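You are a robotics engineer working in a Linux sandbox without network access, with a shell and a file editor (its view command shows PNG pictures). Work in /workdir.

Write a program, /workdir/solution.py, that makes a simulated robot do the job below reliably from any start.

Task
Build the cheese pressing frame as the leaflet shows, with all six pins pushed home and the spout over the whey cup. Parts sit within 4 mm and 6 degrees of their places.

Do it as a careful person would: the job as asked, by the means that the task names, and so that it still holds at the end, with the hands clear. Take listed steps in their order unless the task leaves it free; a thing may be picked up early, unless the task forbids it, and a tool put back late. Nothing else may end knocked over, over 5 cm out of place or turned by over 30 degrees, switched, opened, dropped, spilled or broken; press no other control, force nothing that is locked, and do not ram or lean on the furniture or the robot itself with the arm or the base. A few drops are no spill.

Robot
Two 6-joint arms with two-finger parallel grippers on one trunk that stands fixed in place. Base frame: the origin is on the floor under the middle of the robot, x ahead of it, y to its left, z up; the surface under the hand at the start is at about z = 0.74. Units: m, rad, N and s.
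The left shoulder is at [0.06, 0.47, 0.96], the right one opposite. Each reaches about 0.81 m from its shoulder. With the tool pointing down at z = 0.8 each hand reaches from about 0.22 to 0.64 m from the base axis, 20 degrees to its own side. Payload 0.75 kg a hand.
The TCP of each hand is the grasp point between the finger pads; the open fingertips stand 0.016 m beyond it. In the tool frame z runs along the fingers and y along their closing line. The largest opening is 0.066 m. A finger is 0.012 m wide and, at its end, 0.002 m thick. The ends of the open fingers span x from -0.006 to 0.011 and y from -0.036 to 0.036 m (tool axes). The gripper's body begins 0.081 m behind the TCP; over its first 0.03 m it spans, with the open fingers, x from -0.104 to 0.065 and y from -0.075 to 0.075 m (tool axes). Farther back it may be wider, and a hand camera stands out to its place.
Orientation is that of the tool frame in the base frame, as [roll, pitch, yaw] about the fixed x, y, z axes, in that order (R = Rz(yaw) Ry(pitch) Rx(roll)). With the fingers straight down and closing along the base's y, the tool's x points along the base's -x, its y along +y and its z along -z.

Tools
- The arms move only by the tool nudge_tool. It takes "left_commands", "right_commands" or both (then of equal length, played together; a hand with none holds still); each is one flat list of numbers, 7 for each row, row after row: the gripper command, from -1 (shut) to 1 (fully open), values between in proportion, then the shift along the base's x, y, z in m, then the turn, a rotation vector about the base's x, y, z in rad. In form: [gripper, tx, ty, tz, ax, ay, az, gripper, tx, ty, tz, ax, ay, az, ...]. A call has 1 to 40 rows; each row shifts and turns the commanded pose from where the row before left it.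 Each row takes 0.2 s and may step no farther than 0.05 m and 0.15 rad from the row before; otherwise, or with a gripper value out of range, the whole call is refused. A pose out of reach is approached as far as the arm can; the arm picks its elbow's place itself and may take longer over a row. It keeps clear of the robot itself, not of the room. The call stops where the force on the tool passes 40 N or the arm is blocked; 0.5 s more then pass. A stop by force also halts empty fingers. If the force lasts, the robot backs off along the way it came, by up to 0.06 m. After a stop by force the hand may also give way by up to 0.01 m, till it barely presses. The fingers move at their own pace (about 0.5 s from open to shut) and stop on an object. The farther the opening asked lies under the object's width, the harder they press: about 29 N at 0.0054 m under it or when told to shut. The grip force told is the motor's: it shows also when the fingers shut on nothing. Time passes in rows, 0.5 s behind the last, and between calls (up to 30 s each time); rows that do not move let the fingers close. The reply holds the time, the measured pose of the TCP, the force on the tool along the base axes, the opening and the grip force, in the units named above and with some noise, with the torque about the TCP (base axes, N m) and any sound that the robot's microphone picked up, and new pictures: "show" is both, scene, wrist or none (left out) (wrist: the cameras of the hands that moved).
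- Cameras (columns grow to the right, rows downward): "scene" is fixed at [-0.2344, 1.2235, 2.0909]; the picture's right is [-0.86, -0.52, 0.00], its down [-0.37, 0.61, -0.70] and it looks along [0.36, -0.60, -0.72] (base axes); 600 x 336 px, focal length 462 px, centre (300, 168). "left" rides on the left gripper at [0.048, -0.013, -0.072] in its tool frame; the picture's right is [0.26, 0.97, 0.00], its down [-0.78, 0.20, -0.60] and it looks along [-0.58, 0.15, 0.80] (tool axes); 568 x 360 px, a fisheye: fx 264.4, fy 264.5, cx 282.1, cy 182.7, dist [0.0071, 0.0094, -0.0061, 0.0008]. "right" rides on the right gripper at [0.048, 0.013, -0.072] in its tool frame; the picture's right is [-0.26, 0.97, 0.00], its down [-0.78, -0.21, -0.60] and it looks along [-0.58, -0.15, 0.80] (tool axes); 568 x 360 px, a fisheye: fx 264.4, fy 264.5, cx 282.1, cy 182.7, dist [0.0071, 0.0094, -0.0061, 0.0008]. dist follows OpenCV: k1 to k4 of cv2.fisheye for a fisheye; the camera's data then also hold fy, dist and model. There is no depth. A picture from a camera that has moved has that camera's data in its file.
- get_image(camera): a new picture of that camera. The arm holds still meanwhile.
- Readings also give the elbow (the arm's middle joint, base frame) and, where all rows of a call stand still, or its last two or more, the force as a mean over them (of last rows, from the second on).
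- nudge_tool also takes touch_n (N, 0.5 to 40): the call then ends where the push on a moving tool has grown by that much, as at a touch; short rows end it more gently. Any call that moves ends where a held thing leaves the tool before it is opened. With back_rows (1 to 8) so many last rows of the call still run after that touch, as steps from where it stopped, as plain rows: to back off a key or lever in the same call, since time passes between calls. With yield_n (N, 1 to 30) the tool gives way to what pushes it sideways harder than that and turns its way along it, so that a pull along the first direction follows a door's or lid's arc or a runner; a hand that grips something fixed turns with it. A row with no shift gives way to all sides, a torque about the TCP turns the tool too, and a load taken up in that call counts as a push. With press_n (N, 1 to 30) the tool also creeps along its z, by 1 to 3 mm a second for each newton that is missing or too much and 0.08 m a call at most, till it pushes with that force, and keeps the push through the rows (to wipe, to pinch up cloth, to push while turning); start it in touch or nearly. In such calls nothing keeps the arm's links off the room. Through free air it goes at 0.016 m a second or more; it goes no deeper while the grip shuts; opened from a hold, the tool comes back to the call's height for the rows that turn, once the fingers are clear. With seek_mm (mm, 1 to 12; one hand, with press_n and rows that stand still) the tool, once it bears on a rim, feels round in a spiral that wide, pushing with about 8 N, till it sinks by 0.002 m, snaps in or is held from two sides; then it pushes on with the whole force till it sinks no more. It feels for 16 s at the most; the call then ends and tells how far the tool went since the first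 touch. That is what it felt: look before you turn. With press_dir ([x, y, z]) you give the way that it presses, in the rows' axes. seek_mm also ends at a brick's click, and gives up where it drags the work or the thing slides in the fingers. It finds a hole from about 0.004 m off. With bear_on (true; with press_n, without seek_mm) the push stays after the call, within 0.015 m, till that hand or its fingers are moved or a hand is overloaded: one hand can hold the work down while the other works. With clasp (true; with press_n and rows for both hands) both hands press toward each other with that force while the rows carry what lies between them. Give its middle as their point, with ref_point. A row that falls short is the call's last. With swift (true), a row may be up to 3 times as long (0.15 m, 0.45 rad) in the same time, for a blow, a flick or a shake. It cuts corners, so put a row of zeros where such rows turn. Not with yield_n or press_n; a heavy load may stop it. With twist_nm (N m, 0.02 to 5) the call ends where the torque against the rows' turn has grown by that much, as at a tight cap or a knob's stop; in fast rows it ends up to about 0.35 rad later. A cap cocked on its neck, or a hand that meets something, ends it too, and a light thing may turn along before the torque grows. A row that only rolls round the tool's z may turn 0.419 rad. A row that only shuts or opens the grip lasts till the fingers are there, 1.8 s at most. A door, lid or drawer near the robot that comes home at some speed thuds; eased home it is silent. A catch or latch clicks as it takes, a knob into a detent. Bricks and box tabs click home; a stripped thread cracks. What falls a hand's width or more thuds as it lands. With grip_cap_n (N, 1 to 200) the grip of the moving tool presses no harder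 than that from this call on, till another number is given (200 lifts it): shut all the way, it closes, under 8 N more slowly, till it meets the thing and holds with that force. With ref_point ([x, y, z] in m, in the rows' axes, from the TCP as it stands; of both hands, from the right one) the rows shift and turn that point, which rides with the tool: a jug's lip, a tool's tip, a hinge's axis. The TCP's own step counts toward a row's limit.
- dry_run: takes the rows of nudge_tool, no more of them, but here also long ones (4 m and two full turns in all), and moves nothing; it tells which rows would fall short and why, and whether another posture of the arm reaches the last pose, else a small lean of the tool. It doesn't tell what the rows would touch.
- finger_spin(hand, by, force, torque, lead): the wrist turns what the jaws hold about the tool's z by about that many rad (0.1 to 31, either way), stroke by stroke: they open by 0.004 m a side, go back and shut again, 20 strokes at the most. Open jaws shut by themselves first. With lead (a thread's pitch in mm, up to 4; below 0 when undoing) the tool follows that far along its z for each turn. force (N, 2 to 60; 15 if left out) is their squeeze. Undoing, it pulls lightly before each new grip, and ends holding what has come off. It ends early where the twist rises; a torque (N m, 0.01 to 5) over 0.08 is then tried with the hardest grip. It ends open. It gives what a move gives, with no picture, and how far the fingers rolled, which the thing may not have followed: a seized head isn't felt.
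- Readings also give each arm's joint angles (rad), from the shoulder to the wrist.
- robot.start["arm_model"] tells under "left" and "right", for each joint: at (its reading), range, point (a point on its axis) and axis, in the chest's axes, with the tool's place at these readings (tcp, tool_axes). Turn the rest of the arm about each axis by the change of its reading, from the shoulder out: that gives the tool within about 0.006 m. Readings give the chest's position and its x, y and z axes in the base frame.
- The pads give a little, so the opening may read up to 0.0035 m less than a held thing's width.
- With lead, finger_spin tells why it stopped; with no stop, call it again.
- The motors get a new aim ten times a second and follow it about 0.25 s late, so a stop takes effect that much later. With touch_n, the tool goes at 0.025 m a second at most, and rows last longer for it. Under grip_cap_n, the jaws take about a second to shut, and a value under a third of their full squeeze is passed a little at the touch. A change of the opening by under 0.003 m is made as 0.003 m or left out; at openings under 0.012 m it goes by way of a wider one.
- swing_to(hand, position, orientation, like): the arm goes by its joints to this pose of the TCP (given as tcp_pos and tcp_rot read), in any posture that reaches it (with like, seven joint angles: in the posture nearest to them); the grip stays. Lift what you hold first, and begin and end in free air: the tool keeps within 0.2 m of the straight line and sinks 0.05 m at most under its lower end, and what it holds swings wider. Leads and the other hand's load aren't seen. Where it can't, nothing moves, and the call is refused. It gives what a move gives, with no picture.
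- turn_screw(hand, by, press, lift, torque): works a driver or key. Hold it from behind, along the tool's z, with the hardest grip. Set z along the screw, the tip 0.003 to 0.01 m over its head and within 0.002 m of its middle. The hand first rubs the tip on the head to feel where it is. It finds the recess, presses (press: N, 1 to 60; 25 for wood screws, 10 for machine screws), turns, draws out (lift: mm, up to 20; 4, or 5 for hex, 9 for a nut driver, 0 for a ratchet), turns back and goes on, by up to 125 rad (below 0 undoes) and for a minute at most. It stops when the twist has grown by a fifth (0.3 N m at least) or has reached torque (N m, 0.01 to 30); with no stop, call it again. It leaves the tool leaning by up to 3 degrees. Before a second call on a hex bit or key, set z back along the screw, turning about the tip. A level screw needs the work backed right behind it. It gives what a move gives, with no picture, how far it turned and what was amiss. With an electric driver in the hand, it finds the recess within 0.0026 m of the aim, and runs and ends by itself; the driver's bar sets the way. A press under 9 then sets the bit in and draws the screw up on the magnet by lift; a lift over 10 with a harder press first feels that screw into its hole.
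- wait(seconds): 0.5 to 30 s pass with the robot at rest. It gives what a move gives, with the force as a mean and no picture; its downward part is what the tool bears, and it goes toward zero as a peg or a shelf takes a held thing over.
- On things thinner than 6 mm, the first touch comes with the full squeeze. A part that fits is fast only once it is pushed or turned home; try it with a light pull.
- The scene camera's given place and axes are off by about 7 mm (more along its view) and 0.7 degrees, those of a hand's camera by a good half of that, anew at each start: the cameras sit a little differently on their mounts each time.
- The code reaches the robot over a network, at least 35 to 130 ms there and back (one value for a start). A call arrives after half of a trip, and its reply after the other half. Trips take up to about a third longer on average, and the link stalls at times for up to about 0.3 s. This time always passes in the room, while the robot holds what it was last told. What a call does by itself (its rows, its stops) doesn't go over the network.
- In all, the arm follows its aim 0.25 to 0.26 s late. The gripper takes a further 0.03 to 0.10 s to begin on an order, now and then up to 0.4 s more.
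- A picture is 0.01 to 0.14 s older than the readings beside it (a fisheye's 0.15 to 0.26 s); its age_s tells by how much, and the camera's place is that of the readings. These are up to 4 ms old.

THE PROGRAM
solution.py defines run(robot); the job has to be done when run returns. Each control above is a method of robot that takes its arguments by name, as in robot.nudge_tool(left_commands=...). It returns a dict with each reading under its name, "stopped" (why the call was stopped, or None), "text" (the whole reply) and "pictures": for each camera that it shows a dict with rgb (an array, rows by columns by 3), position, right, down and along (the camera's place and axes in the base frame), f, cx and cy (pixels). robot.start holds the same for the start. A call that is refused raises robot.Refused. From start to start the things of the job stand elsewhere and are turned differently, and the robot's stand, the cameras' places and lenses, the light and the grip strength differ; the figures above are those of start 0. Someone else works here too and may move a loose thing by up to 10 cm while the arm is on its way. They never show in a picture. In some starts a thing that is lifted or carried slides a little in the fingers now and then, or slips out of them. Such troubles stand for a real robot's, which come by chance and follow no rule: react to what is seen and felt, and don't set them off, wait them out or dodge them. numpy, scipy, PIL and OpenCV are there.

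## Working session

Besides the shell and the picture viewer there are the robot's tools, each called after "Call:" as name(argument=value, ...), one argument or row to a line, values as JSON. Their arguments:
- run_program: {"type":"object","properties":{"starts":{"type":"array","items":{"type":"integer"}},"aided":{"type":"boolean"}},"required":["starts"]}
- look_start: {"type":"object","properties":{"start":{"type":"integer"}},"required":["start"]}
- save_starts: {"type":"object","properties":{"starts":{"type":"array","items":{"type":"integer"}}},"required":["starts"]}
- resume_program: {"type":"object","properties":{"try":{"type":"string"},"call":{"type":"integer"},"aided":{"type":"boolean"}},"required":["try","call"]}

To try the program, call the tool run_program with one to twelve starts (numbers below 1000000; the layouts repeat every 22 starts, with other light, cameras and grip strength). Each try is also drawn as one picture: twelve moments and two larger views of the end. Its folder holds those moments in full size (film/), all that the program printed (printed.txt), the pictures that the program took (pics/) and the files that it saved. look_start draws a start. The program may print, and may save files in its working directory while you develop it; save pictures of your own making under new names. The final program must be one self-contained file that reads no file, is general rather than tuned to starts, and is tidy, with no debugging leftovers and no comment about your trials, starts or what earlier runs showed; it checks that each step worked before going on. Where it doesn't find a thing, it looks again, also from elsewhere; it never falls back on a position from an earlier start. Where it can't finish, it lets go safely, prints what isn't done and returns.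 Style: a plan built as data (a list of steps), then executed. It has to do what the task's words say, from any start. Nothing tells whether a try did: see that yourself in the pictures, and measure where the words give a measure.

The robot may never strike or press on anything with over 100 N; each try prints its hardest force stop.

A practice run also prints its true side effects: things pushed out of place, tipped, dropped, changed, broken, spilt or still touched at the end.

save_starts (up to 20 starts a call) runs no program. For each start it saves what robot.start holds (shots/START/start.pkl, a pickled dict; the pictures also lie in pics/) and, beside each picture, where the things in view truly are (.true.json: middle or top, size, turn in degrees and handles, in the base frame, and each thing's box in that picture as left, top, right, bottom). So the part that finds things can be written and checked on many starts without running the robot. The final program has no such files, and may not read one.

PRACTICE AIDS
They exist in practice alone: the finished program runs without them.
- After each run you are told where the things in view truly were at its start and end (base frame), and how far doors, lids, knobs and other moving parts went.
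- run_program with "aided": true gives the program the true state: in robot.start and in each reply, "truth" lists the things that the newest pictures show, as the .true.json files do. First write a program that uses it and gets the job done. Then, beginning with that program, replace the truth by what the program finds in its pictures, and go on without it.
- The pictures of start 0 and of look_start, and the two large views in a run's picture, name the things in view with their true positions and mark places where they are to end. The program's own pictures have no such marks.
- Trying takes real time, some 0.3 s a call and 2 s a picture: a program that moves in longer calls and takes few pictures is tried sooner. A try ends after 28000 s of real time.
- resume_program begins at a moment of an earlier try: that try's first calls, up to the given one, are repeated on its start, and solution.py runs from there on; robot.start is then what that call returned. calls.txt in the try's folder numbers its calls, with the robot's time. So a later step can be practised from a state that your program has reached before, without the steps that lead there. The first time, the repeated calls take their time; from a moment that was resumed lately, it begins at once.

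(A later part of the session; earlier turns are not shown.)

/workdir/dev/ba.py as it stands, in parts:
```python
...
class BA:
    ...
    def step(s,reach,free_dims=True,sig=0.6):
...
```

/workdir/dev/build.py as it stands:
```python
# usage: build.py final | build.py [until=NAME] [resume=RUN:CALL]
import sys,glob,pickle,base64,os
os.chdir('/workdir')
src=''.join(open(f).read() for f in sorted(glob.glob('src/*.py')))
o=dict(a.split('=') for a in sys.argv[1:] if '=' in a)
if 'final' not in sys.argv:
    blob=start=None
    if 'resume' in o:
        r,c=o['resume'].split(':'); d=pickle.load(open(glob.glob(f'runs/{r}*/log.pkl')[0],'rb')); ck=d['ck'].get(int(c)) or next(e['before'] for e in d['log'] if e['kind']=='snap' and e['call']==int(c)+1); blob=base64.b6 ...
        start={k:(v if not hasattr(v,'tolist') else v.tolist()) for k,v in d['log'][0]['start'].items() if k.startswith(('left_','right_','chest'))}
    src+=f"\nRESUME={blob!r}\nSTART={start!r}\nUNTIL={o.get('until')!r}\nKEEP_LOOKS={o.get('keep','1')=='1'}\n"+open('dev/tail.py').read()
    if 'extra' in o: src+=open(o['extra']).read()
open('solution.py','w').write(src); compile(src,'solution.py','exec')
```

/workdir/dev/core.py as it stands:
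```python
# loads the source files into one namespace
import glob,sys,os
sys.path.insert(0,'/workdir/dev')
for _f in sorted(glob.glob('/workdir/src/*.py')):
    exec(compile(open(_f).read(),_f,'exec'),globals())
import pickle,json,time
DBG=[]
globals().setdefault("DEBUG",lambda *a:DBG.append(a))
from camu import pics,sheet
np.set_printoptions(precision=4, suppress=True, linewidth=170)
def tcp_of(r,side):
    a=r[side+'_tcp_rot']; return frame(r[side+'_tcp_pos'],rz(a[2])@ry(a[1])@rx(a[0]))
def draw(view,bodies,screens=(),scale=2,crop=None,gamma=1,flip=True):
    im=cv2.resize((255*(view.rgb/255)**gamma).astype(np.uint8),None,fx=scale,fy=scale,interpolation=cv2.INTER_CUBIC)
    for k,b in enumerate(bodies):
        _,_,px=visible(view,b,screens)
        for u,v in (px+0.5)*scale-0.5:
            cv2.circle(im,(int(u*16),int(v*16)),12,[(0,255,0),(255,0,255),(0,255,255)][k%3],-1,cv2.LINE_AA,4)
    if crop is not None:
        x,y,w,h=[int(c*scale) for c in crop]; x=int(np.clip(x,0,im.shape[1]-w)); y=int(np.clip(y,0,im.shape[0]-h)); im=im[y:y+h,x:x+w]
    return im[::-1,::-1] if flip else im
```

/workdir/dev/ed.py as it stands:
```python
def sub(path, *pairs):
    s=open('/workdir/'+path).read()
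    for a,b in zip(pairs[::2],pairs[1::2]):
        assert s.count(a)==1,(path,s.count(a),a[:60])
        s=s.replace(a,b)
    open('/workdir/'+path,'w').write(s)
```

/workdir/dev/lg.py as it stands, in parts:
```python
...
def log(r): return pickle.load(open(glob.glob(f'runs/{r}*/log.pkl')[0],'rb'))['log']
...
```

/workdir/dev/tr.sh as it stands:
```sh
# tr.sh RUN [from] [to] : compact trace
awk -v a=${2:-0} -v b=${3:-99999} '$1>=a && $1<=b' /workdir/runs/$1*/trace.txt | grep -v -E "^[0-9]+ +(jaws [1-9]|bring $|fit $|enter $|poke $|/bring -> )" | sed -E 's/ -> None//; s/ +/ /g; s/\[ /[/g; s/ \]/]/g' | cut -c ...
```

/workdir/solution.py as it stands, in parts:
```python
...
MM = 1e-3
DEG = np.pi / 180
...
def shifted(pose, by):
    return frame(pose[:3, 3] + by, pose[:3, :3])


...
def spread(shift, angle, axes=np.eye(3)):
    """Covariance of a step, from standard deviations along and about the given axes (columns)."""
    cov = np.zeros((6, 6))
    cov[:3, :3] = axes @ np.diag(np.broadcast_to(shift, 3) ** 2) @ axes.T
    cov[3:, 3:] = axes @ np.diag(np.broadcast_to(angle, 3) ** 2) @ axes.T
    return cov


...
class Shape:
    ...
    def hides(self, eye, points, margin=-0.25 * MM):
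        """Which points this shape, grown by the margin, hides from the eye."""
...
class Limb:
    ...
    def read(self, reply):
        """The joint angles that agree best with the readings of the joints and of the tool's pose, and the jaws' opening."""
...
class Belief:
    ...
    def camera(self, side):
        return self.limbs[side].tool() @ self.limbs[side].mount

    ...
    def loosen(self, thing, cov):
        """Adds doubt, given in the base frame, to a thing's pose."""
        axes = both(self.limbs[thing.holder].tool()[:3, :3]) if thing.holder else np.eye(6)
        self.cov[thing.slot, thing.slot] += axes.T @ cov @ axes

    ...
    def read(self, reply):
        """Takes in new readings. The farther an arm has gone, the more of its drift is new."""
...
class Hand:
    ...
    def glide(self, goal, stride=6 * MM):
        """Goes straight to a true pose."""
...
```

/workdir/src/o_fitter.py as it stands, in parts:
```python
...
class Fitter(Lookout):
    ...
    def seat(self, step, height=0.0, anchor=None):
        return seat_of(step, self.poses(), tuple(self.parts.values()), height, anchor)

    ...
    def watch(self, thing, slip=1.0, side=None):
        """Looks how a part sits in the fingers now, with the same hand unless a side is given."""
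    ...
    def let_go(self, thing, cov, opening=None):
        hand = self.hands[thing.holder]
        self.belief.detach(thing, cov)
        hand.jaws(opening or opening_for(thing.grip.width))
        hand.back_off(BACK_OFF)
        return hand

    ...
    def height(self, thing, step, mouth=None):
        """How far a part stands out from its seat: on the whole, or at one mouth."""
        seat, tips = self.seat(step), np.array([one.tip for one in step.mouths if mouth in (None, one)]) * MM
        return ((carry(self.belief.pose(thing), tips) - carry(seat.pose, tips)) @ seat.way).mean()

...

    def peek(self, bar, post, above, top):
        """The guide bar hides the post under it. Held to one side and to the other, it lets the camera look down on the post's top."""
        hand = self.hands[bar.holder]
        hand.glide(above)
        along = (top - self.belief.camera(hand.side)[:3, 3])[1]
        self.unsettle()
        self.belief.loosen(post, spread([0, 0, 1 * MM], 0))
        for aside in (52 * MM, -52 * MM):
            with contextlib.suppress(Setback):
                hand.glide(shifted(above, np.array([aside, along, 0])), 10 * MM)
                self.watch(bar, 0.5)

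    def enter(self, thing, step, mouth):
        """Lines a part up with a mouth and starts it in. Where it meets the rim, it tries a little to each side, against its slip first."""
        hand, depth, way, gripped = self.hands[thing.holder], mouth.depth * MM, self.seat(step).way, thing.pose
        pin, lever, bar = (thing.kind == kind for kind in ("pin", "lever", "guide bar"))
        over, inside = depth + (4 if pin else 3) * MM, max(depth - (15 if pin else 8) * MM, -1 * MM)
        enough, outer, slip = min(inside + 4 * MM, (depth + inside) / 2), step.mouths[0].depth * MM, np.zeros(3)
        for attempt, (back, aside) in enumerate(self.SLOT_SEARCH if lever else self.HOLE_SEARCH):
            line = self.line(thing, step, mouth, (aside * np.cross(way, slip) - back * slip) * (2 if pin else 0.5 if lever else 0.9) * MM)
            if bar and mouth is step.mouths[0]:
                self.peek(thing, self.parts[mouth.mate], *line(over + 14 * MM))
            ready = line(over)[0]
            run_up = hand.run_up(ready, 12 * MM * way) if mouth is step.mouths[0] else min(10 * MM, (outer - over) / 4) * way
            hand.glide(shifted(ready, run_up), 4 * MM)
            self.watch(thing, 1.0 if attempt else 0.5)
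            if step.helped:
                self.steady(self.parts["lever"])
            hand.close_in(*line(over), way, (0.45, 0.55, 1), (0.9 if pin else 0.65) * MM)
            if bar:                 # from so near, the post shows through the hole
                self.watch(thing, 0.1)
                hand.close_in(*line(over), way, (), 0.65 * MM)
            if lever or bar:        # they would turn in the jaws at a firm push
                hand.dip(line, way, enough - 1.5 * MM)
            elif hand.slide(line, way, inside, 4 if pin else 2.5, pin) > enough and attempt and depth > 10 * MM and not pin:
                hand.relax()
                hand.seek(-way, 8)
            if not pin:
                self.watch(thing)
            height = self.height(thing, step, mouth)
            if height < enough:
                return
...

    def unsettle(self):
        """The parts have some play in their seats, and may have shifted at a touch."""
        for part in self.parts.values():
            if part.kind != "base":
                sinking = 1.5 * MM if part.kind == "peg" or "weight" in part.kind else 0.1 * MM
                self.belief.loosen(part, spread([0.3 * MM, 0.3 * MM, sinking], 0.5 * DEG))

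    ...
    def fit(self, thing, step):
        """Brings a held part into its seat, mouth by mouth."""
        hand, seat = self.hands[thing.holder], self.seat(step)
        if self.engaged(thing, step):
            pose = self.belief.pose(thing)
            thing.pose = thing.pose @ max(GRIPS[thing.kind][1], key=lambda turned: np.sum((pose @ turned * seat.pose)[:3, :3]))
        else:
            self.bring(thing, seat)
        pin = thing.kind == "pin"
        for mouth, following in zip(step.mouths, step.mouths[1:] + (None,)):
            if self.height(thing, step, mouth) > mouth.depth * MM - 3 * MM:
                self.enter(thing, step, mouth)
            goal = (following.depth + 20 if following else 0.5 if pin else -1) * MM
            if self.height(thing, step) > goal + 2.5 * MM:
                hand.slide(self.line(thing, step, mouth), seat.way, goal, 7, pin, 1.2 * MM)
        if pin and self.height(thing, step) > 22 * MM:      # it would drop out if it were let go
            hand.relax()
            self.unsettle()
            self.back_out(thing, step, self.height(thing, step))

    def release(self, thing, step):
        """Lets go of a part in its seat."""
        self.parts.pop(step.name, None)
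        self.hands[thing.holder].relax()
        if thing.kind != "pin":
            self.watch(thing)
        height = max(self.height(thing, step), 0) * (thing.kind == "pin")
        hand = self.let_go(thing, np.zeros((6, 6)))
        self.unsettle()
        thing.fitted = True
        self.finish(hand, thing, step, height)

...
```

```bash
cd /workdir; cat > /tmp/e1.py <<'E'
import sys; sys.path.insert(0,'/workdir/dev')
from ed import sub
sub('/workdir/src/o_fitter.py',
'''    def peek(self, bar, post, above, top):
        """The guide bar hides the post under it. Held to one side and to the other, it lets the camera look down on the post's top."""
        hand = self.hands[bar.holder]
        hand.glide(above)
        along = (top - self.belief.camera(hand.side)[:3, 3])[1]
        self.unsettle()
        self.belief.loosen(post, spread([0, 0, 1 * MM], 0))
        for aside in (52 * MM, -52 * MM):
            with contextlib.suppress(Setback):
                hand.glide(shifted(above, np.array([aside, along, 0])), 10 * MM)
                self.watch(bar, 0.5)
''',
'''    def peek(self, thing, mate, above, top):
        """Holds a part to one side and to the other, to let the camera look down on the top of the mate that it hides."""
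        hand = self.hands[thing.holder]
        hand.glide(above)
        along = (top - self.belief.camera(hand.side)[:3, 3])[1]
        self.unsettle()
        self.belief.loosen(mate, spread(np.array([0.4, 0.4, 1]) * MM, 0.5 * DEG))
        for aside in (52 * MM, -52 * MM):
            with contextlib.suppress(Setback):
                hand.glide(shifted(above, np.array([aside, along, 0])), 10 * MM)
                self.watch(thing, 0.5)
''',
'''        pin, lever, bar = (thing.kind == kind for kind in ("pin", "lever", "guide bar"))
        over, inside = depth + (4 if pin else 3) * MM, max(depth - (15 if pin else 8) * MM, -1 * MM)
''',
'''        pin, lever, bar, weight = (kind in thing.kind for kind in ("pin", "lever", "guide bar", "weight"))
        over, inside = depth + (4 if pin else 3) * MM, max(depth - (15 if pin else 13 if weight else 8) * MM, -1 * MM)
''',
'''            if bar and mouth is step.mouths[0]:
''','''            if (bar or weight) and mouth is step.mouths[0]:
''',
'''            if lever or bar:        # they would turn in the jaws at a firm push
''','''            if lever or bar or weight:      # they would turn in the jaws at a firm push
''',
'''        if pin and self.height(thing, step) > 22 * MM:      # it would drop out if it were let go
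''','''        if self.height(thing, step) > max(seat.depth - 18 * MM, 8 * MM):        # it might drop out if it were let go
''')
E
python /tmp/e1.py; awk 'length>140' src/*.py; python dev/build.py resume=077_start58:1015; ls -la solution.py; head -3 runs/077_start58/calls.txt; sed -n 1014,1018p runs/077_start58/calls.txt | cut -c1-150
```

```text
-rw-r--r-- 1 agent agent 424453 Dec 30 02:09 solution.py
1 8.7 s nudge_tool
2 11.4 s nudge_tool
3 11.5 s get_image
1014 2011.0 s nudge_tool
1015 2011.2 s get_image
1016 2016.7 s nudge_tool
1017 2018.7 s nudge_tool
1018 2018.8 s get_imageTraceback (most recent call last):
  File "/tmp/e1.py", line 3, in <module>
    sub('/workdir/src/o_fitter.py',
    ~~~^^^^^^^^^^^^^^^^^^^^^^^^^^^^
    '''    def peek(self, bar, post, above, top):
    ^^^^^^^^^^^^^^^^^^^^^^^^^^^^^^^^^^^^^^^^^^^^^
    ...<36 lines>...
    ''','''        if self.height(thing, step) > max(seat.depth - 18 * MM, 8 * MM):        # it might drop out if it were let go
    ^^^^^^^^^^^^^^^^^^^^^^^^^^^^^^^^^^^^^^^^^^^^^^^^^^^^^^^^^^^^^^^^^^^^^^^^^^^^^^^^^^^^^^^^^^^^^^^^^^^^^^^^^^^^^^^^^^^^^^^^^^^^
    ''')
    ^^^^
  File "/workdir/dev/ed.py", line 2, in sub
    s=open('/workdir/'+path).read()
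      ~~~~^^^^^^^^^^^^^^^^^^
FileNotFoundError: [Errno 2] No such file or directory: '/workdir//workdir/src/o_fitter.py'
```

```bash
cd /workdir; sed -i "s#'/workdir/src/o_fitter.py'#'src/o_fitter.py'#" /tmp/e1.py; python /tmp/e1.py; awk 'length>140' src/*.py; grep -c "or weight" src/o_fitter.py; python dev/build.py resume=077_start58:1015; ls -la solution.py; python -c "import ast;ast.parse(open('solution.py').read())"; ls runs | tail -3
```

```text
2
-rw-r--r-- 1 agent agent 424544 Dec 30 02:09 solution.py
076_start55
077_start56
077_start58
```

Call:
resume_program(
  try="077_start58",
  call=1015,
)

```text
start 58: the program ran to its end; ended at 2435 s after 220 calls; force stops 0; side effects: none; picture: runs/078_start58/film.png
truly, at the start (base frame, m): tall post middle [0.647, 0.479, 0.753], turned 97.0 degrees; short post middle [0.54, 0.476, 0.753], turned 111.0 degrees; spouted dish middle [0.514, -0.047, 0.754], turned 6.0 degrees; baby cheese mould middle [0.53, -0.276, 0.77], turned -94.0 degrees; blue follower middle [0.361, -0.017, 0.755], turned 95.0 degrees; guide bar middle [0.447, 0.411, 0.749], turned -85.0 degrees; forked plunger middle [0.308, 0.416, 0.75], turned -58.0 degrees; press lever middle [0.528, 0.206, 0.751], turned 92.0 degrees; weight peg middle [0.45, -0.292, 0.78], turned -61.0 degrees; knobbed pin middle [0.237, 0.134, 0.748], turned 16.0 degrees; knobbed pin middle [0.37, -0.207, 0.748], turned 143.0 degrees; knobbed pin middle [0.264, -0.314, 0.748], turned 104.0 degrees; knobbed pin middle [0.63, -0.167, 0.748], turned -150.0 degrees; knobbed pin middle [0.296, -0.099, 0.75], turned 68.0 degrees; knobbed pin middle [0.384, -0.293, 0.748], turned 119.0 degrees; large iron weight middle [0.627, -0.254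, 0.748], turned -45.0 degrees
truly, at the end (base frame, m): tall post middle [0.43, 0.233, 0.859], turned 90.0 degrees; short post middle [0.43, 0.064, 0.838], turned 90.0 degrees; spouted dish middle [0.413, 0.149, 0.775], turned -91.0 degrees; baby cheese mould middle [0.431, 0.148, 0.794], turned 154.0 degrees; blue follower middle [0.432, 0.149, 0.821], turned 55.0 degrees; guide bar middle [0.43, 0.148, 0.885], turned -90.0 degrees; forked plunger middle [0.431, 0.148, 0.895], turned 90.0 degrees; press lever middle [0.431, 0.111, 0.937], turned -90.0 degrees; weight peg middle [0.43, -0.008, 0.967], turned -127.0 degrees; knobbed pin middle [0.421, 0.235, 0.783], turned -91.0 degrees; knobbed pin middle [0.427, 0.063, 0.902], turned -95.0 degrees; knobbed pin middle [0.428, 0.23, 0.942], turned -89.0 degrees; knobbed pin middle [0.429, 0.146, 0.939], turned -92.0 degrees; knobbed pin middle [0.422, 0.065, 0.782], turned -88.0 degrees; knobbed pin middle [0.428, 0.232, 0.903], turned -90.0 degrees; large iron weight middle [0.43, -0.008, 0.954], turned 28.0 degrees
calls 1235 pics 49 real 537 s, in calls 508 s; largeweig@1015 middlingw@1056 smallweig@1098 recheck@1137
```

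```bash
cd /workdir; ls runs | tail -2; bash dev/tr.sh 078_start58 1015 1140 | grep -v -E "travel_to|glide" | cut -c1-130 | head -120
```

```text
077_start58
078_start58
1015 ==== STEP large weight call 1015
1015 next_move large weight -> move large weight 0.1 
1015 take large weight right c0.0+0.1 w54 gap66 z[0 50 -87] x[0 87 50] at[0 -9 17]
1018 look r 1 dtool [-0.2 -0.6 1.]
1021 look r 1 dtool [0.1 0.1 0.4]
1023 steer err[-0.4 1.8 -0.4 0.2 0.2 0.1]
1024 steer err[0.1 -0.7 -0.3 0.2 0.2 0.1]
1025 jaws 0.0m 53.6
1027 look r 1 held:True dtool [-0. 0. 0.] dheld [0.2 -0.2 0.3 0.6 0.1 0.3]
1030 look r 13 held:True dtool [-1.1 0.2 -0.9] dheld [-0. -0.1 0.1 0.2 -0. 0.1]
1033 look r 13 held:True dtool [-0.4 0.4 -0.1] dheld [0. -0. 0. -0. 0.4 -0.]
1035 look r 15 held:True dtool [-0.1 0.3 -1.] dheld [0. -0. -0. 0.1 -0.1 0.]
1037 look r 13 held:True dtool [-0.6 0.8 0.] dheld [0. -0. 0. 0. 0.2 -0.]
1038 steer err[1. 0.8 1.3 -0.5 0.2 -0.3]
1039 steer err[0.1 1.4 -1.4 -0.2 0.1 -0.3]
1040 steer err[0.3 -0.1 0.2 -0.3 0.3 -0.3]
1040 dip 
1041 steer err[0.5 -0.3 0.5 -0.4 0.2 -0.2]
1042 steer err[0.1 -0.3 -0.4 -0.4 0.3 -0.3]
1043 steer err[0. -0.4 -0.8 -0.4 0.3 -0.2]
1044 steer err[0.1 0.2 0.9 -0.3 0.2 -0.1]
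1045 steer err[-0.3 -0.1 0.4 -0.3 0.3 -0.1]
1046 steer err[-0.3 -0. -1.2 -0.3 0.3 -0.1]
1047 look r 14 held:True dtool [0.2 0. -0.2] dheld [0. -0. 0. 0. 0.2 0.]
1048 push 0.4N err[-0.1 -0.8 0.6 -0. 0. -0.2]
1049 push 0.7N err[-0.2 -1.1 1.1 0.1 -0.1 -0.2]
1050 push 1.2N err[-0.5 -1.5 -1.1 -0.4 0.1 -0.2]
1051 push 1.5N err[-0.7 -1.1 -0.9 -0.4 0.3 -0.1]
1051 slide -1.0m -> -1.9m 
1053 look r 14 held:True dtool [0.3 1.6 0.4] dheld [0. 0. -0. -0.1 0.1 -0.]
1056 look r 17 dtool [0.1 1.3 0.]
1056 review -> True off[-0.1 -0.5 -2.5] rot[0.1 0.5 0.] h-2.5
1056 ==== STEP middling weight call 1056
1056 next_move middling weight -> move middling weight 0.4 
1056 take middling weight right c0.0+0.1 w44 gap64 z[0 37 -93] x[0 93 37] at[0 -7 18]
1061 look r 2 dtool [0.2 -0.3 0.]
1064 look r 2 dtool [0. 0. 0.3]
1066 steer err[-0.3 0.3 -0. -0.2 -0.1 0.2]
1067 steer err[1.1 1.1 0.6 0.1 -0.4 0.1]
1068 jaws 0.0m 43.3
1070 look r 2 held:True dtool [0.1 0.1 -0.1] dheld [-0. -0.2 0. 0.6 -0.3 0.2]
1074 look r 15 held:True dtool [-0.3 2.2 0.] dheld [-0.1 -0.1 0.1 0.1 -0.5 0.1]
1077 look r 18 held:True dtool [0. 1.3 -0.2] dheld [-0. -0. 0.1 0.1 -0.1 -0.1]
1079 look r 15 held:True dtool [-0.1 0.7 0.3] dheld [0. -0. -0. -0. 0.1 0.1]
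1080 steer err[-0.6 0.5 -1.7 0.1 0.1 -0.7]
1081 steer err[0.5 -0.2 1.1 0.5 -0.1 -0.7]
1082 steer err[-0.4 -0.6 -4.2 0.3 -0.1 -0.6]
1083 steer err[-0.1 0.3 3.6 0.2 0. -0.9]
1084 steer err[-0.1 0.3 0.5 0.1 0.1 -0.9]
1084 dip 
1085 steer err[-0.4 -0. 0.6 -0. 0.2 -0.8]
1086 steer err[-0.7 0. -1.8 -0.1 0.3 -0.7]
1087 steer err[-0.4 0.3 0.2 -0. 0.1 -0.5]
1088 steer err[-0.6 -0.2 -1.9 -0.2 0.3 -0.5]
1089 steer err[-0.4 -0.2 -0.4 -0.2 0.2 -0.4]
1090 steer err[-0.5 -0. -0.6 -0.1 0.2 -0.3]
1091 look r 15 held:True dtool [0.5 0.5 -0.3] dheld [-0. 0. -0. 0.1 -0.5 0.]
1092 push 0.4N err[-0.2 -1.2 -0.6 0.1 0.1 0.2]
1093 push 1.5N err[-1.2 -0.7 -2.6 -0.1 -0.2 -0.]
1093 slide -1.0m -> -3.5m 
1095 look r 16 held:True dtool [-0.5 0.1 0.] dheld [0.2 0. -0. -0.1 1. -0.]
1098 look r 17 dtool [0.2 1.5 -0.2]
1098 review -> True off[-0.1 -0. -0.5] rot[0.1 -0.1 -0.] h-0.5
1098 ==== STEP small weight call 1098
1098 next_move small weight -> move small weight 0.7 
1098 take small weight right c0.0+0.1 w34 gap54 z[0 37 -93] x[0 93 37] at[0 -7 18]
1102 look r 2 dtool [-0.5 0.2 0.3]
1105 look r 1 dtool [-0.1 -0. 0.7]
1107 steer err[-0.3 0.3 -0.4 -0.3 0.3 -0.1]
1108 steer err[0.5 0.2 0.9 -0.2 0.3 -0.]
1109 jaws 0.0m 33.0
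1111 look r 1 held:True dtool [-0. 0. 0.1] dheld [-0.3 -0.1 0.2 0.3 -0.4 0.1]
1114 look r 14 held:True dtool [0.1 2.5 -0.1] dheld [-0.4 -0.2 0.5 0.3 -0.5 0.1]
1117 look r 15 held:True dtool [0. 1.3 0.7] dheld [0.2 0. -0.2 -0. 0.1 -0.]
1119 look r 15 held:True dtool [0. 1.5 -0.5] dheld [0.1 0. -0. 0. 0.2 0.]
1121 look r 12 held:True dtool [-0.2 0.9 0.] dheld [-0.1 -0. 0.1 0. -0. 0.]
1122 steer err[-0. -0.4 -0.5 0.1 0.3 -0.5]
1123 steer err[-0.4 0.8 -0. 0.2 0.1 -0.3]
1124 steer err[-0.4 -0.2 -1.1 0.3 0. -0.3]
1124 dip 
1125 steer err[-0.4 0.4 1.2 0.4 0.1 -0.2]
1126 steer err[-0.2 0. -1.3 0.3 0.1 -0.2]
1127 steer err[-0.2 0. 0.2 0.2 0.1 -0.1]
1128 steer err[-0.4 0.1 0.2 0. 0.3 -0.1]
1129 steer err[-0.2 0.1 -0.2 -0.2 0.5 -0.1]
1130 look r 11 held:True dtool [0.6 0.4 0.1] dheld [0.4 0.1 -0.3 -0. 0.6 -0.]
1131 push 0.4N err[0.5 -0.8 0.1 0. 0.1 0.]
1132 push 1.5N err[0.3 -1. -1.8 -0. -0.1 0.1]
1132 slide -1.0m -> -2.8m 
1134 look r 12 held:True dtool [-0.2 0.4 -0.5] dheld [-0. -0. 0.1 -0. 0.7 0.]
1137 look r 13 dtool [0. 0.9 -0.1]
1137 review -> True off[-0.3 -0.3 -1.4] rot[0.4 -0.5 -0.] h-1.3
1137 ==== RECHECK
```

View /workdir/runs/078_start58/film.png

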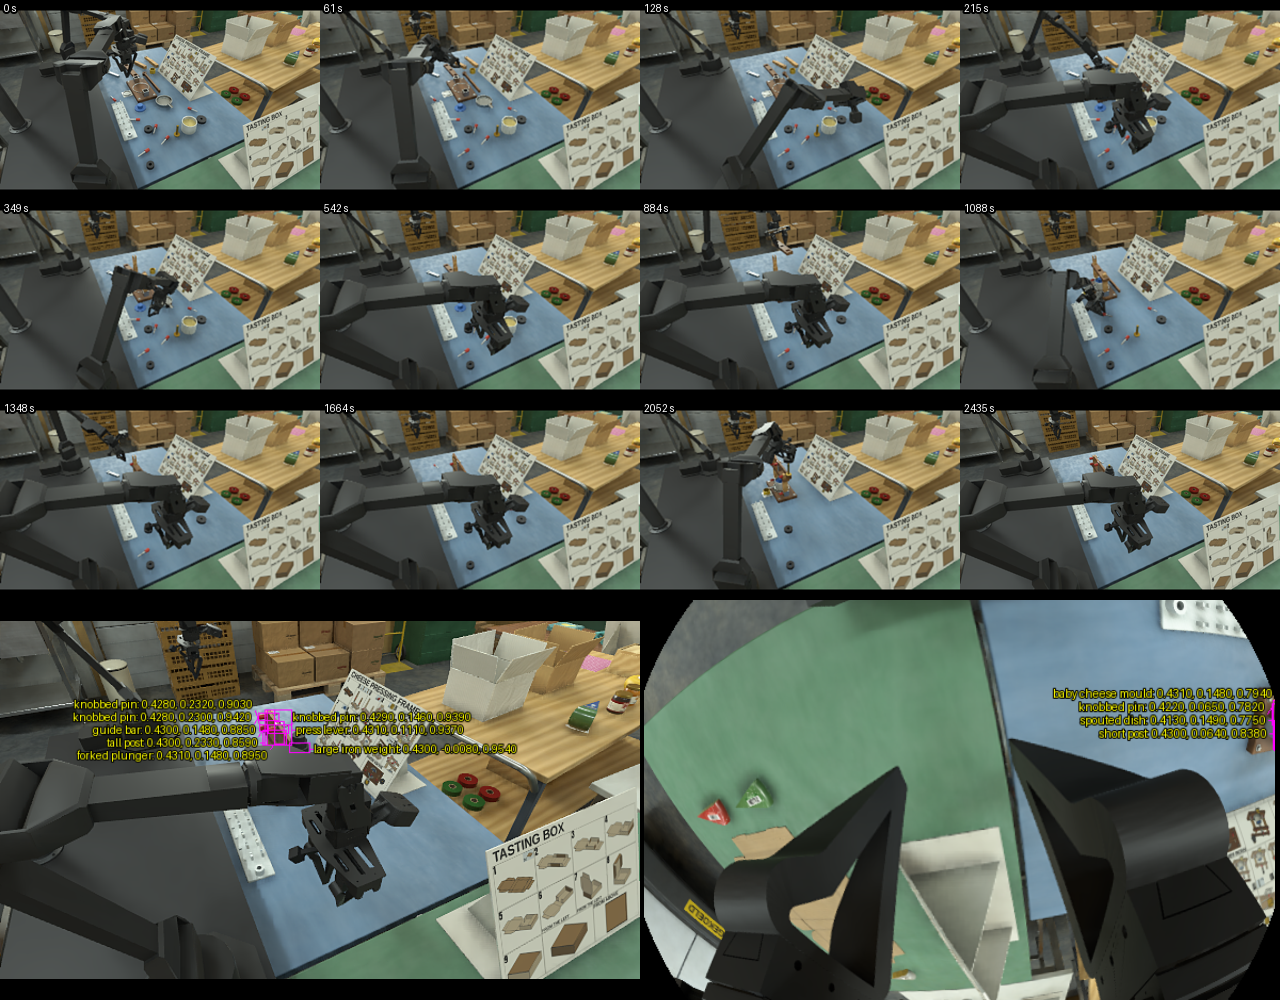

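```bash
cd /workdir; python dev/lg.py 078_start58 1077 1079 1119 1121 s=3 f=held:0,0,0 w=200,130; python - <<'E'
import sys; sys.path.insert(0,'dev')
from lg import *
L=log('078_start58')
for e in L:
    if e['kind']=='snap' and e['call'] in (1030,1037,1053,1056,1074,1077,1079,1091,1098,1114,1117,1119,1121,1137,1200):
        d={k:p for k,p,s,h in e['things']}
        b=d['base'][:3,3]
        def c(k,pt): return np.round((d[k][:3,:3]@np.array(pt)*1e-3+d[k][:3,3]-b)*1e3,1)
        print(e['call'],'base',np.round(b*1e3,1),'pegtop',c('peg',(0,0,80)),'pegfoot',c('peg',(0,0,0)),'tall',c('tall post',(0,0,180)),'lever',c('lever',(0,0,10)))
E
```

```text
1030 base [437.1 141.2 739.5] pegtop [  -6.4 -154.3  274. ] pegfoot [  -5.6 -152.5  194.1] tall [  1.9  83.4 201.7] lever [ -0.6  -2.  199.8]
1037 base [437.1 141.2 739.5] pegtop [  -5.8 -154.6  273.1] pegfoot [  -5.4 -152.2  193.2] tall [  2.1  83.4 201.7] lever [ -0.5  -2.1 199.7]
1053 base [437.1 141.2 739.5] pegtop [  -5.8 -155.1  272.9] pegfoot [  -5.4 -152.5  192.9] tall [  2.1  83.3 201.8] lever [ -0.6  -2.3 199.7]
1056 base [437.1 141.2 739.5] pegtop [  -6.3 -157.1  270.9] pegfoot [  -5.6 -153.   191. ] tall [  2.4  83.  201.8] lever [ -0.5  -2.4 199.7]
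1074 base [437.1 141.1 739.5] pegtop [  -6.4 -157.4  270.7] pegfoot [  -5.6 -153.2  190.8] tall [  2.4  82.8 201.8] lever [ -0.5  -2.5 199.7]
1077 base [437.1 141.1 739.5] pegtop [  -7.1 -157.4  271.7] pegfoot [  -5.8 -153.4  191.8] tall [  2.4  82.8 201.8] lever [ -0.5  -2.6 199.6]
1079 base [437.1 141.1 739.5] pegtop [  -7.1 -157.4  271.7] pegfoot [  -5.8 -153.5  191.8] tall [  2.4  82.7 201.8] lever [ -0.5  -2.7 199.6]
1091 base [437.1 141.1 739.5] pegtop [  -7.3 -157.5  271.6] pegfoot [  -5.9 -153.5  191.7] tall [  2.5  82.6 201.8] lever [ -0.5  -2.7 199.6]
1098 base [437.1 141.1 739.5] pegtop [  -6.6 -158.5  270.7] pegfoot [  -5.8 -153.9  190.9] tall [  2.3  82.1 201.9] lever [ -0.5  -2.8 199.5]
1114 base [437.  141.1 739.5] pegtop [  -6.7 -158.8  270.6] pegfoot [  -5.8 -154.   190.7] tall [  2.3  82.  201.9] lever [ -0.4  -2.9 199.5]
1117 base [437.  141.  739.5] pegtop [  -6.7 -158.9  270.4] pegfoot [  -5.8 -154.1  190.5] tall [  2.3  81.9 201.9] lever [ -0.5  -3.1 199.5]
1119 base [437.  141.  739.5] pegtop [  -7.5 -158.7  271.2] pegfoot [  -5.9 -154.1  191.3] tall [  2.3  81.8 201.9] lever [ -0.4  -3.2 199.4]
1121 base [437.  141.  739.5] pegtop [  -7.5 -158.7  271.1] pegfoot [  -5.9 -154.1  191.3] tall [  2.3  81.8 201.9] lever [ -0.4  -3.2 199.4]
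1137 base [437.  141.  739.5] pegtop [  -6.4 -159.2  268.6] pegfoot [  -5.8 -154.3  188.8] tall [  2.3  81.7 201.9] lever [ -0.4  -3.2 199.4]
1200 base [437.  141.  739.6] pegtop [  -5.3 -159.1  267.2] pegfoot [  -5.5 -154.5  187.3] tall [  1.4  80.6 202.8] lever [ -0.1  -5.4 199.2]
```

View /workdir/v/a.png

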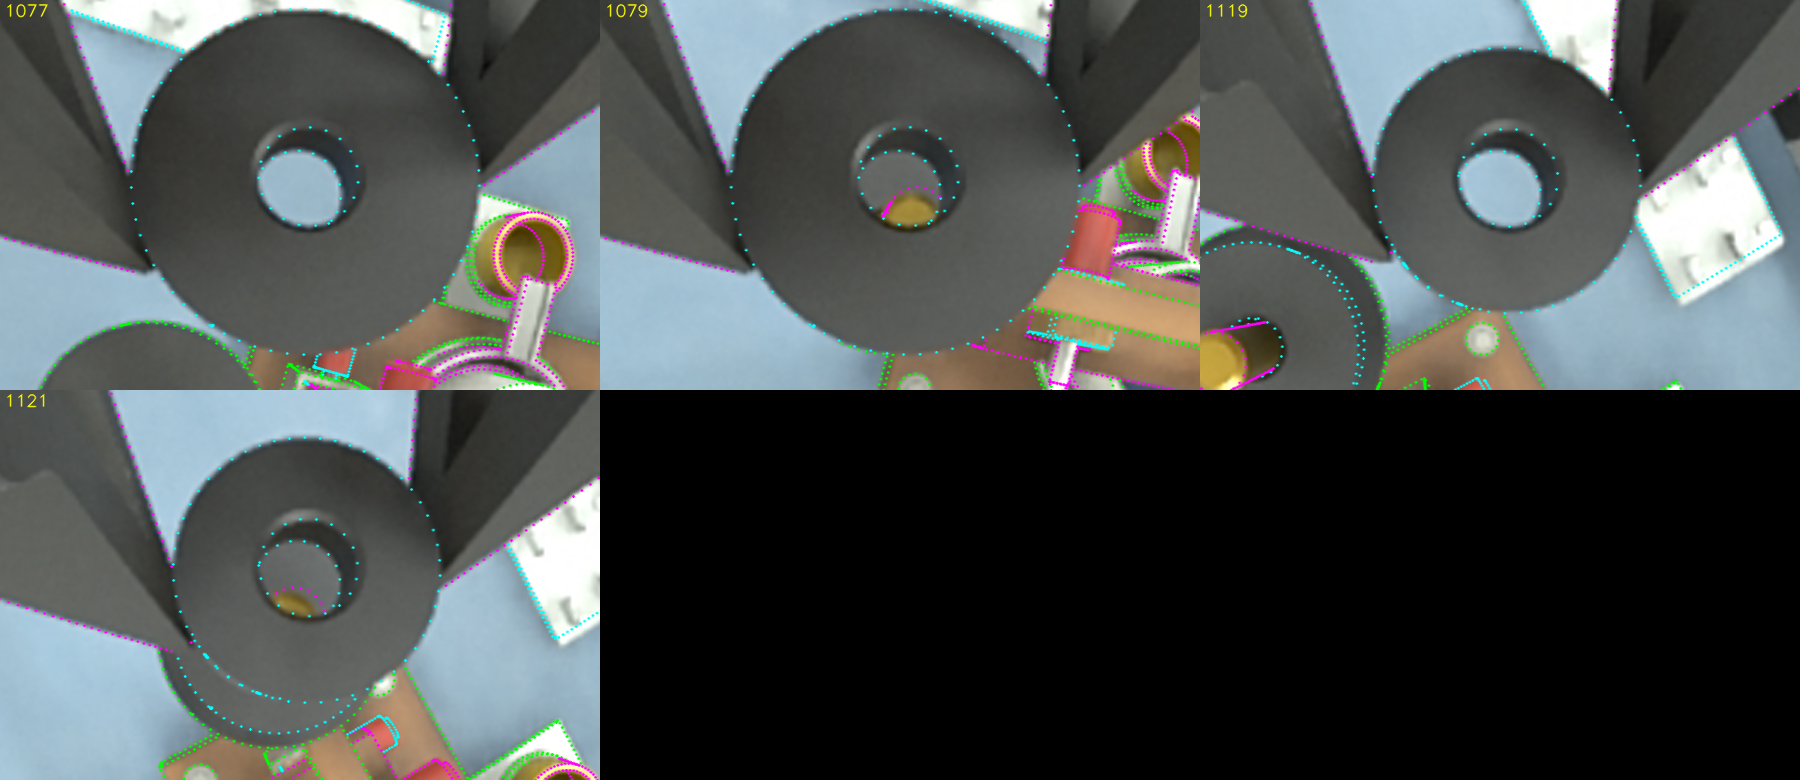

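```bash
cd /workdir; cat > /tmp/e2.py <<'E'
import sys; sys.path.insert(0,'/workdir/dev')
from ed import sub
sub('src/o_fitter.py',
'''    def unsettle(self):
        """The parts have some play in their seats, and may have shifted at a touch."""
''','''    def unsettle(self, loaded=False):
        """The parts have some play in their seats, and may have shifted at a touch. Under a new load the frame leans, too."""
''',
'''spread([0.3 * MM, 0.3 * MM, sinking], 0.5 * DEG))''','''spread([0.3 * MM, (1.2 if loaded else 0.3) * MM, sinking], 0.5 * DEG))''',
'''        hand = self.let_go(thing, np.zeros((6, 6)))
        self.unsettle()
''','''        hand = self.let_go(thing, np.zeros((6, 6)))
        self.unsettle("weight" in thing.kind)
''')
E
python /tmp/e2.py; awk 'length>140' src/*.py; python dev/build.py; python -c "import ast;ast.parse(open('solution.py').read())"; grep -c loaded solution.py
```

```text
2
```

Call:
run_program(
  starts=[59,61],
)

```text
start 59: the program ran to its end; ended at 2159 s after 1172 calls; force stops 0; side effects: none; picture: runs/079_start59/film.png
truly, at the start (base frame, m): tall post middle [0.637, 0.494, 0.753], turned 96.0 degrees; short post middle [0.56, 0.509, 0.753], turned 87.0 degrees; spouted dish middle [0.607, -0.059, 0.754], turned -151.0 degrees; baby cheese mould middle [0.655, -0.204, 0.77], turned 176.0 degrees; blue follower middle [0.417, -0.006, 0.755], turned -91.0 degrees; guide bar middle [0.507, 0.421, 0.749], turned -90.0 degrees; forked plunger middle [0.415, 0.526, 0.75], turned -99.0 degrees; press lever middle [0.606, 0.244, 0.751], turned 100.0 degrees; weight peg middle [0.561, -0.344, 0.78], turned -51.0 degrees; knobbed pin middle [0.398, 0.083, 0.748], turned -14.0 degrees; knobbed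 pin middle [0.318, 0.05, 0.756], turned 4.0 degrees; knobbed pin middle [0.321, 0.15, 0.748], turned -135.0 degrees; knobbed pin middle [0.289, -0.274, 0.748], turned -64.0 degrees; knobbed pin middle [0.491, -0.124, 0.748], turned 7.0 degrees; knobbed pin middle [0.421, -0.196, 0.748], turned -150.0 degrees; large iron weight middle [0.457, -0.128, 0.748], turned -89.0 degrees
truly, at the end (base frame, m): tall post middle [0.481, 0.233, 0.859], turned 90.0 degrees; short post middle [0.48, 0.064, 0.838], turned 90.0 degrees; spouted dish middle [0.463, 0.15, 0.775], turned -90.0 degrees; baby cheese mould middle [0.481, 0.15, 0.794], turned 45.0 degrees; blue follower middle [0.481, 0.151, 0.821], turned -51.0 degrees; guide bar middle [0.481, 0.147, 0.885], turned -90.0 degrees; forked plunger middle [0.482, 0.146, 0.895], turned 90.0 degrees; press lever middle [0.482, 0.111, 0.937], turned -89.0 degrees; weight peg middle [0.484, -0.008, 0.968], turned 77.0 degrees; knobbed pin middle [0.477, 0.063, 0.902], turned -90.0 degrees; knobbed pin middle [0.471, 0.235, 0.783], turned -89.0 degrees; knobbed pin middle [0.478, 0.232, 0.903], turned -91.0 degrees; knobbed pin middle [0.48, 0.144, 0.939], turned -83.0 degrees; knobbed pin middle [0.472, 0.065, 0.782], turned -89.0 degrees; large iron weight middle [0.484, -0.008, 0.954], turned -147.0 degrees; middling iron weight middle [0.484, -0.009, 0.97], turned -99.0 degrees
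calls 1172 pics 264 real 3435 s, in calls 3248 s; shortpost@52 tallpost@90 rightsock@123 leftsocke@157 cup@191 dish@220 dish@243 dish@268 mould@305 mould@329 follower@359 guidebar@389 rightbarp@489 leftbarpi@557 leftbarpi@580 plunger@632 lever@663 lever@686 pivotpin@729 pivotpin@751 pivotpin@770 plungerpi@831 peg@899 largeweig@929 middlingw@968 smallweig@1022 recheck@1060

start 61: the program ran to its end; ended at 1372 s after 699 calls; force stops 0; side effects: none; picture: runs/079_start61/film.png
truly, at the start (base frame, m): tall post middle [0.545, 0.342, 0.753], turned 73.0 degrees; short post middle [0.456, 0.376, 0.753], turned 84.0 degrees; spouted dish middle [0.463, -0.198, 0.754], turned 3.0 degrees; baby cheese mould middle [0.454, -0.37, 0.77], turned -165.0 degrees; blue follower middle [0.342, -0.134, 0.755], turned -93.0 degrees; guide bar middle [0.367, 0.364, 0.749], turned -94.0 degrees; forked plunger middle [0.281, 0.439, 0.75], turned -72.0 degrees; press lever middle [0.525, 0.076, 0.751], turned -88.0 degrees; weight peg middle [0.296, -0.432, 0.78], turned 109.0 degrees; knobbed pin middle [0.414, 0.184, 0.758], turned 161.0 degrees; knobbed pin middle [0.247, 0.046, 0.752], turned -103.0 degrees; knobbed pin middle [0.322, -0.215, 0.748], turned -63.0 degrees; knobbed pin middle [0.563, -0.37, 0.755], turned 5.0 degrees; knobbed pin middle [0.322, -0.277, 0.748], turned 86.0 degrees; knobbed pin middle [0.224, -0.405, 0.748], turned 90.0 degrees; large iron weight middle [0.365, -0.23, 0.748], turned -90.0 degrees
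truly, at the end (base frame, m): tall post middle [0.38, 0.135, 0.857], turned 90.0 degrees; short post middle [0.38, -0.035, 0.837], turned 90.0 degrees; spouted dish middle [0.363, 0.051, 0.775], turned -91.0 degrees; baby cheese mould middle [0.381, 0.051, 0.794], turned 100.0 degrees; blue follower middle [0.382, 0.052, 0.821], turned 156.0 degrees; guide bar middle [0.379, 0.05, 0.884], turned 90.0 degrees; forked plunger middle [0.516, 0.447, 0.75], turned 110.0 degrees; press lever middle [0.525, 0.076, 0.751], turned -88.0 degrees; weight peg middle [0.296, -0.432, 0.78], turned 109.0 degrees; knobbed pin middle [0.377, -0.035, 0.902], turned -89.0 degrees; knobbed pin middle [0.322, -0.215, 0.748], turned -63.0 degrees; knobbed pin middle [0.372, -0.035, 0.782], turned -77.0 degrees; knobbed pin middle [0.378, 0.135, 0.902], turned -88.0 degrees; knobbed pin middle [0.224, -0.405, 0.748], turned 90.0 degrees; large iron weight middle [0.365, -0.23, 0.748], turned -90.0 degrees; small iron weight middle [0.365, -0.394, 0.748], turned 40.0 degrees
tall post: the tall post is not where it was
cup: the cup does not go in
plunger: the plunger is not where it was
plunger: the plunger is not where it was
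plunger: the plunger is not where it was
plunger: the plunger is not where it was
plunger: the plunger is not where it was
plunger: the plunger is not where it was
plunger: the plunger is not where it was
plunger: the plunger is not where it was
plunger: the plunger is not where it was
plunger: the plunger is not where it was
plunger: the plunger is not where it was
plunger: the plunger is not where it was
plunger: the plunger is not where it was
HOPELESS the plunger could not be fitted
calls 699 pics 180 real 1846 s, in calls 1710 s; shortpost@54 tallpost@86 tallpost@90 rightsock@122 leftsocke@171 cup@206 cup@228 cup@308 cup@317 dish@354 mould@389 follower@422 guidebar@454 rightbarp@538 leftbarpi@578 plunger@611 plunger@634 plunger@638 plunger@647 plunger@651 plunger@655 plunger@659 plunger@666 plunger@670 plunger@674 plunger@678 plunger@682 plunger@689 plunger@693
```

```bash
cd /workdir; bash dev/tr.sh 079_start61 611 670 | cut -c1-170 | head -90
```

```text
611 look r 13 dtool [-0.8 0.6 -1.]
611 review -> True off[-1. 0.4 -0.] rot[0.1 -2.3 -0.5] h1.1
611 ==== STEP plunger call 611
611 next_move plunger -> move plunger 2.1 via [49. 50.6 75.] 
611 take plunger left c0.0+0.0 w19 gap39 z[0 87 50] x[0 -50 87] at[0 -8 76]
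615 travel_to err[0.7 0.4 1.2 0.3 -0.1 0.1]
616 look l 1 dtool [-0.1 0.3 0.7]
618 glide err[1.1 -1.1 0.9 0.2 0.2 0.]
619 look l 1 dtool [-0.2 0.1 0.1]
620 glide err[-0.5 0.1 0.1 -0.2 -0.3 0.]
621 steer err[-1.1 -0.8 -0.8 -0.1 -0.3 0.1]
622 steer err[0. 0.8 0.1 -0.1 -0.3 0.1]
623 jaws 0.0m 19.5
624 glide err[0.2 0.1 -0. -0.1 0.2 -0.2]
625 look l 1 held:True dtool [-0. 0.1 -0.4] dheld [1.1 -1.4 -3. 0.8 -1.1 1.5]
625 put plunger [49. 50.6 75.]
627 travel_to err[1. -0.9 1. 0.1 -0.3 -0.]
628 look l 1 held:True dtool [-0. -0. 0.] dheld [-1.1 0.9 1.7 -0.3 0.9 -0.7]
629 glide err[2.4 0.2 0.3 -0. -0.1 -0.]
630 push 0.7N err[0.1 -0. 0.7 0.1 -0.2 -0.]
633 glide err[-1.6 -0.9 0.1 -0.4 0.3 -0.1]
634 look l 1 dtool [-0. -0.1 0.2]
634 ==== STEP plunger call 634
634 next_move plunger -> move plunger 0.4 
634 take plunger left c0.0+0.2 w19 gap39 z[0 87 -50] x[0 50 87] at[0 -11 111]
636 travel_to err[0.4 0.3 -0.3 -0. 0. -0.1]
638 look l 0 -plunger dtool [0. 0. 0.]
638 /take !! Setback('the plunger is not where it was')
638 SETBACK the plunger is not where it was
638 ==== STEP plunger call 638
640 look l 2 dtool [0.6 0.8 0.1]
642 look l 1 dtool [0.3 0.3 -0.2]
644 look l 11 NEW plunger dtool [-0. 0.2 -0.2]
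644 next_move plunger -> move plunger 0.4 
644 take plunger left c0.0+0.2 w19 gap39 z[0 87 -50] x[0 50 87] at[0 -11 111]
646 travel_to err[-0.7 -0.4 0.3 -0.2 -0. -0.1]
647 look l 0 -plunger dtool [0. 0. 0.]
647 /take !! Setback('the plunger is not where it was')
647 SETBACK the plunger is not where it was
647 ==== STEP plunger call 647
649 look l 2 NEW plunger dtool [0.5 0.4 -0.3]
649 next_move plunger -> move plunger 0.4 
649 take plunger left c0.0+0.2 w19 gap39 z[0 87 -50] x[0 50 87] at[0 -11 111]
650 travel_to err[-2.4 0.9 -1.2 -0.2 0.4 0.2]
651 look l 0 -plunger dtool [0. 0. 0.]
651 /take !! Setback('the plunger is not where it was')
651 SETBACK the plunger is not where it was
651 ==== STEP plunger call 651
653 look l 2 NEW plunger dtool [0.6 0.6 -0.4]
653 next_move plunger -> move plunger 0.4 
653 take plunger left c0.0+0.2 w19 gap39 z[0 87 -50] x[0 50 87] at[0 -11 111]
654 travel_to err[0.3 -1.2 -0.6 0. 0.2 0.]
655 look l 0 -plunger dtool [0. 0. 0.]
655 /take !! Setback('the plunger is not where it was')
655 SETBACK the plunger is not where it was
655 ==== STEP plunger call 655
657 look l 2 NEW plunger dtool [0.5 0.6 -0.4]
657 next_move plunger -> move plunger 0.4 
657 take plunger left c0.0+0.2 w19 gap39 z[0 87 -50] x[0 50 87] at[0 -11 111]
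658 travel_to err[-0.8 -0.6 0.4 -0. 0.3 0.1]
659 look l 0 -plunger dtool [0. 0. 0.]
659 /take !! Setback('the plunger is not where it was')
659 SETBACK the plunger is not where it was
659 ==== STEP plunger call 659
661 look l 2 dtool [0.3 0.4 0.2]
663 look l 11 NEW plunger dtool [-0. -0. -0.1]
663 next_move plunger -> move plunger 0.4 
663 take plunger left c0.0+0.2 w19 gap39 z[0 87 -50] x[0 50 87] at[0 -11 111]
665 travel_to err[-1.1 1.5 0.2 0.1 -0.1 -0.1]
666 look l 0 -plunger dtool [0. 0. 0.]
666 /take !! Setback('the plunger is not where it was')
666 SETBACK the plunger is not where it was
666 ==== STEP plunger call 666
668 look l 2 NEW plunger dtool [0.4 0.5 -0.3]
668 next_move plunger -> move plunger 0.4 
668 take plunger left c0.0+0.2 w19 gap39 z[0 87 -50] x[0 50 87] at[0 -11 111]
669 travel_to err[-2.1 -1.2 -1.1 0.1 0.2 -0.2]
670 look l 0 -plunger dtool [0. 0. 0.]
670 /take !! Setback('the plunger is not where it was')
670 SETBACK the plunger is not where it was
670 ==== STEP plunger call 670
```

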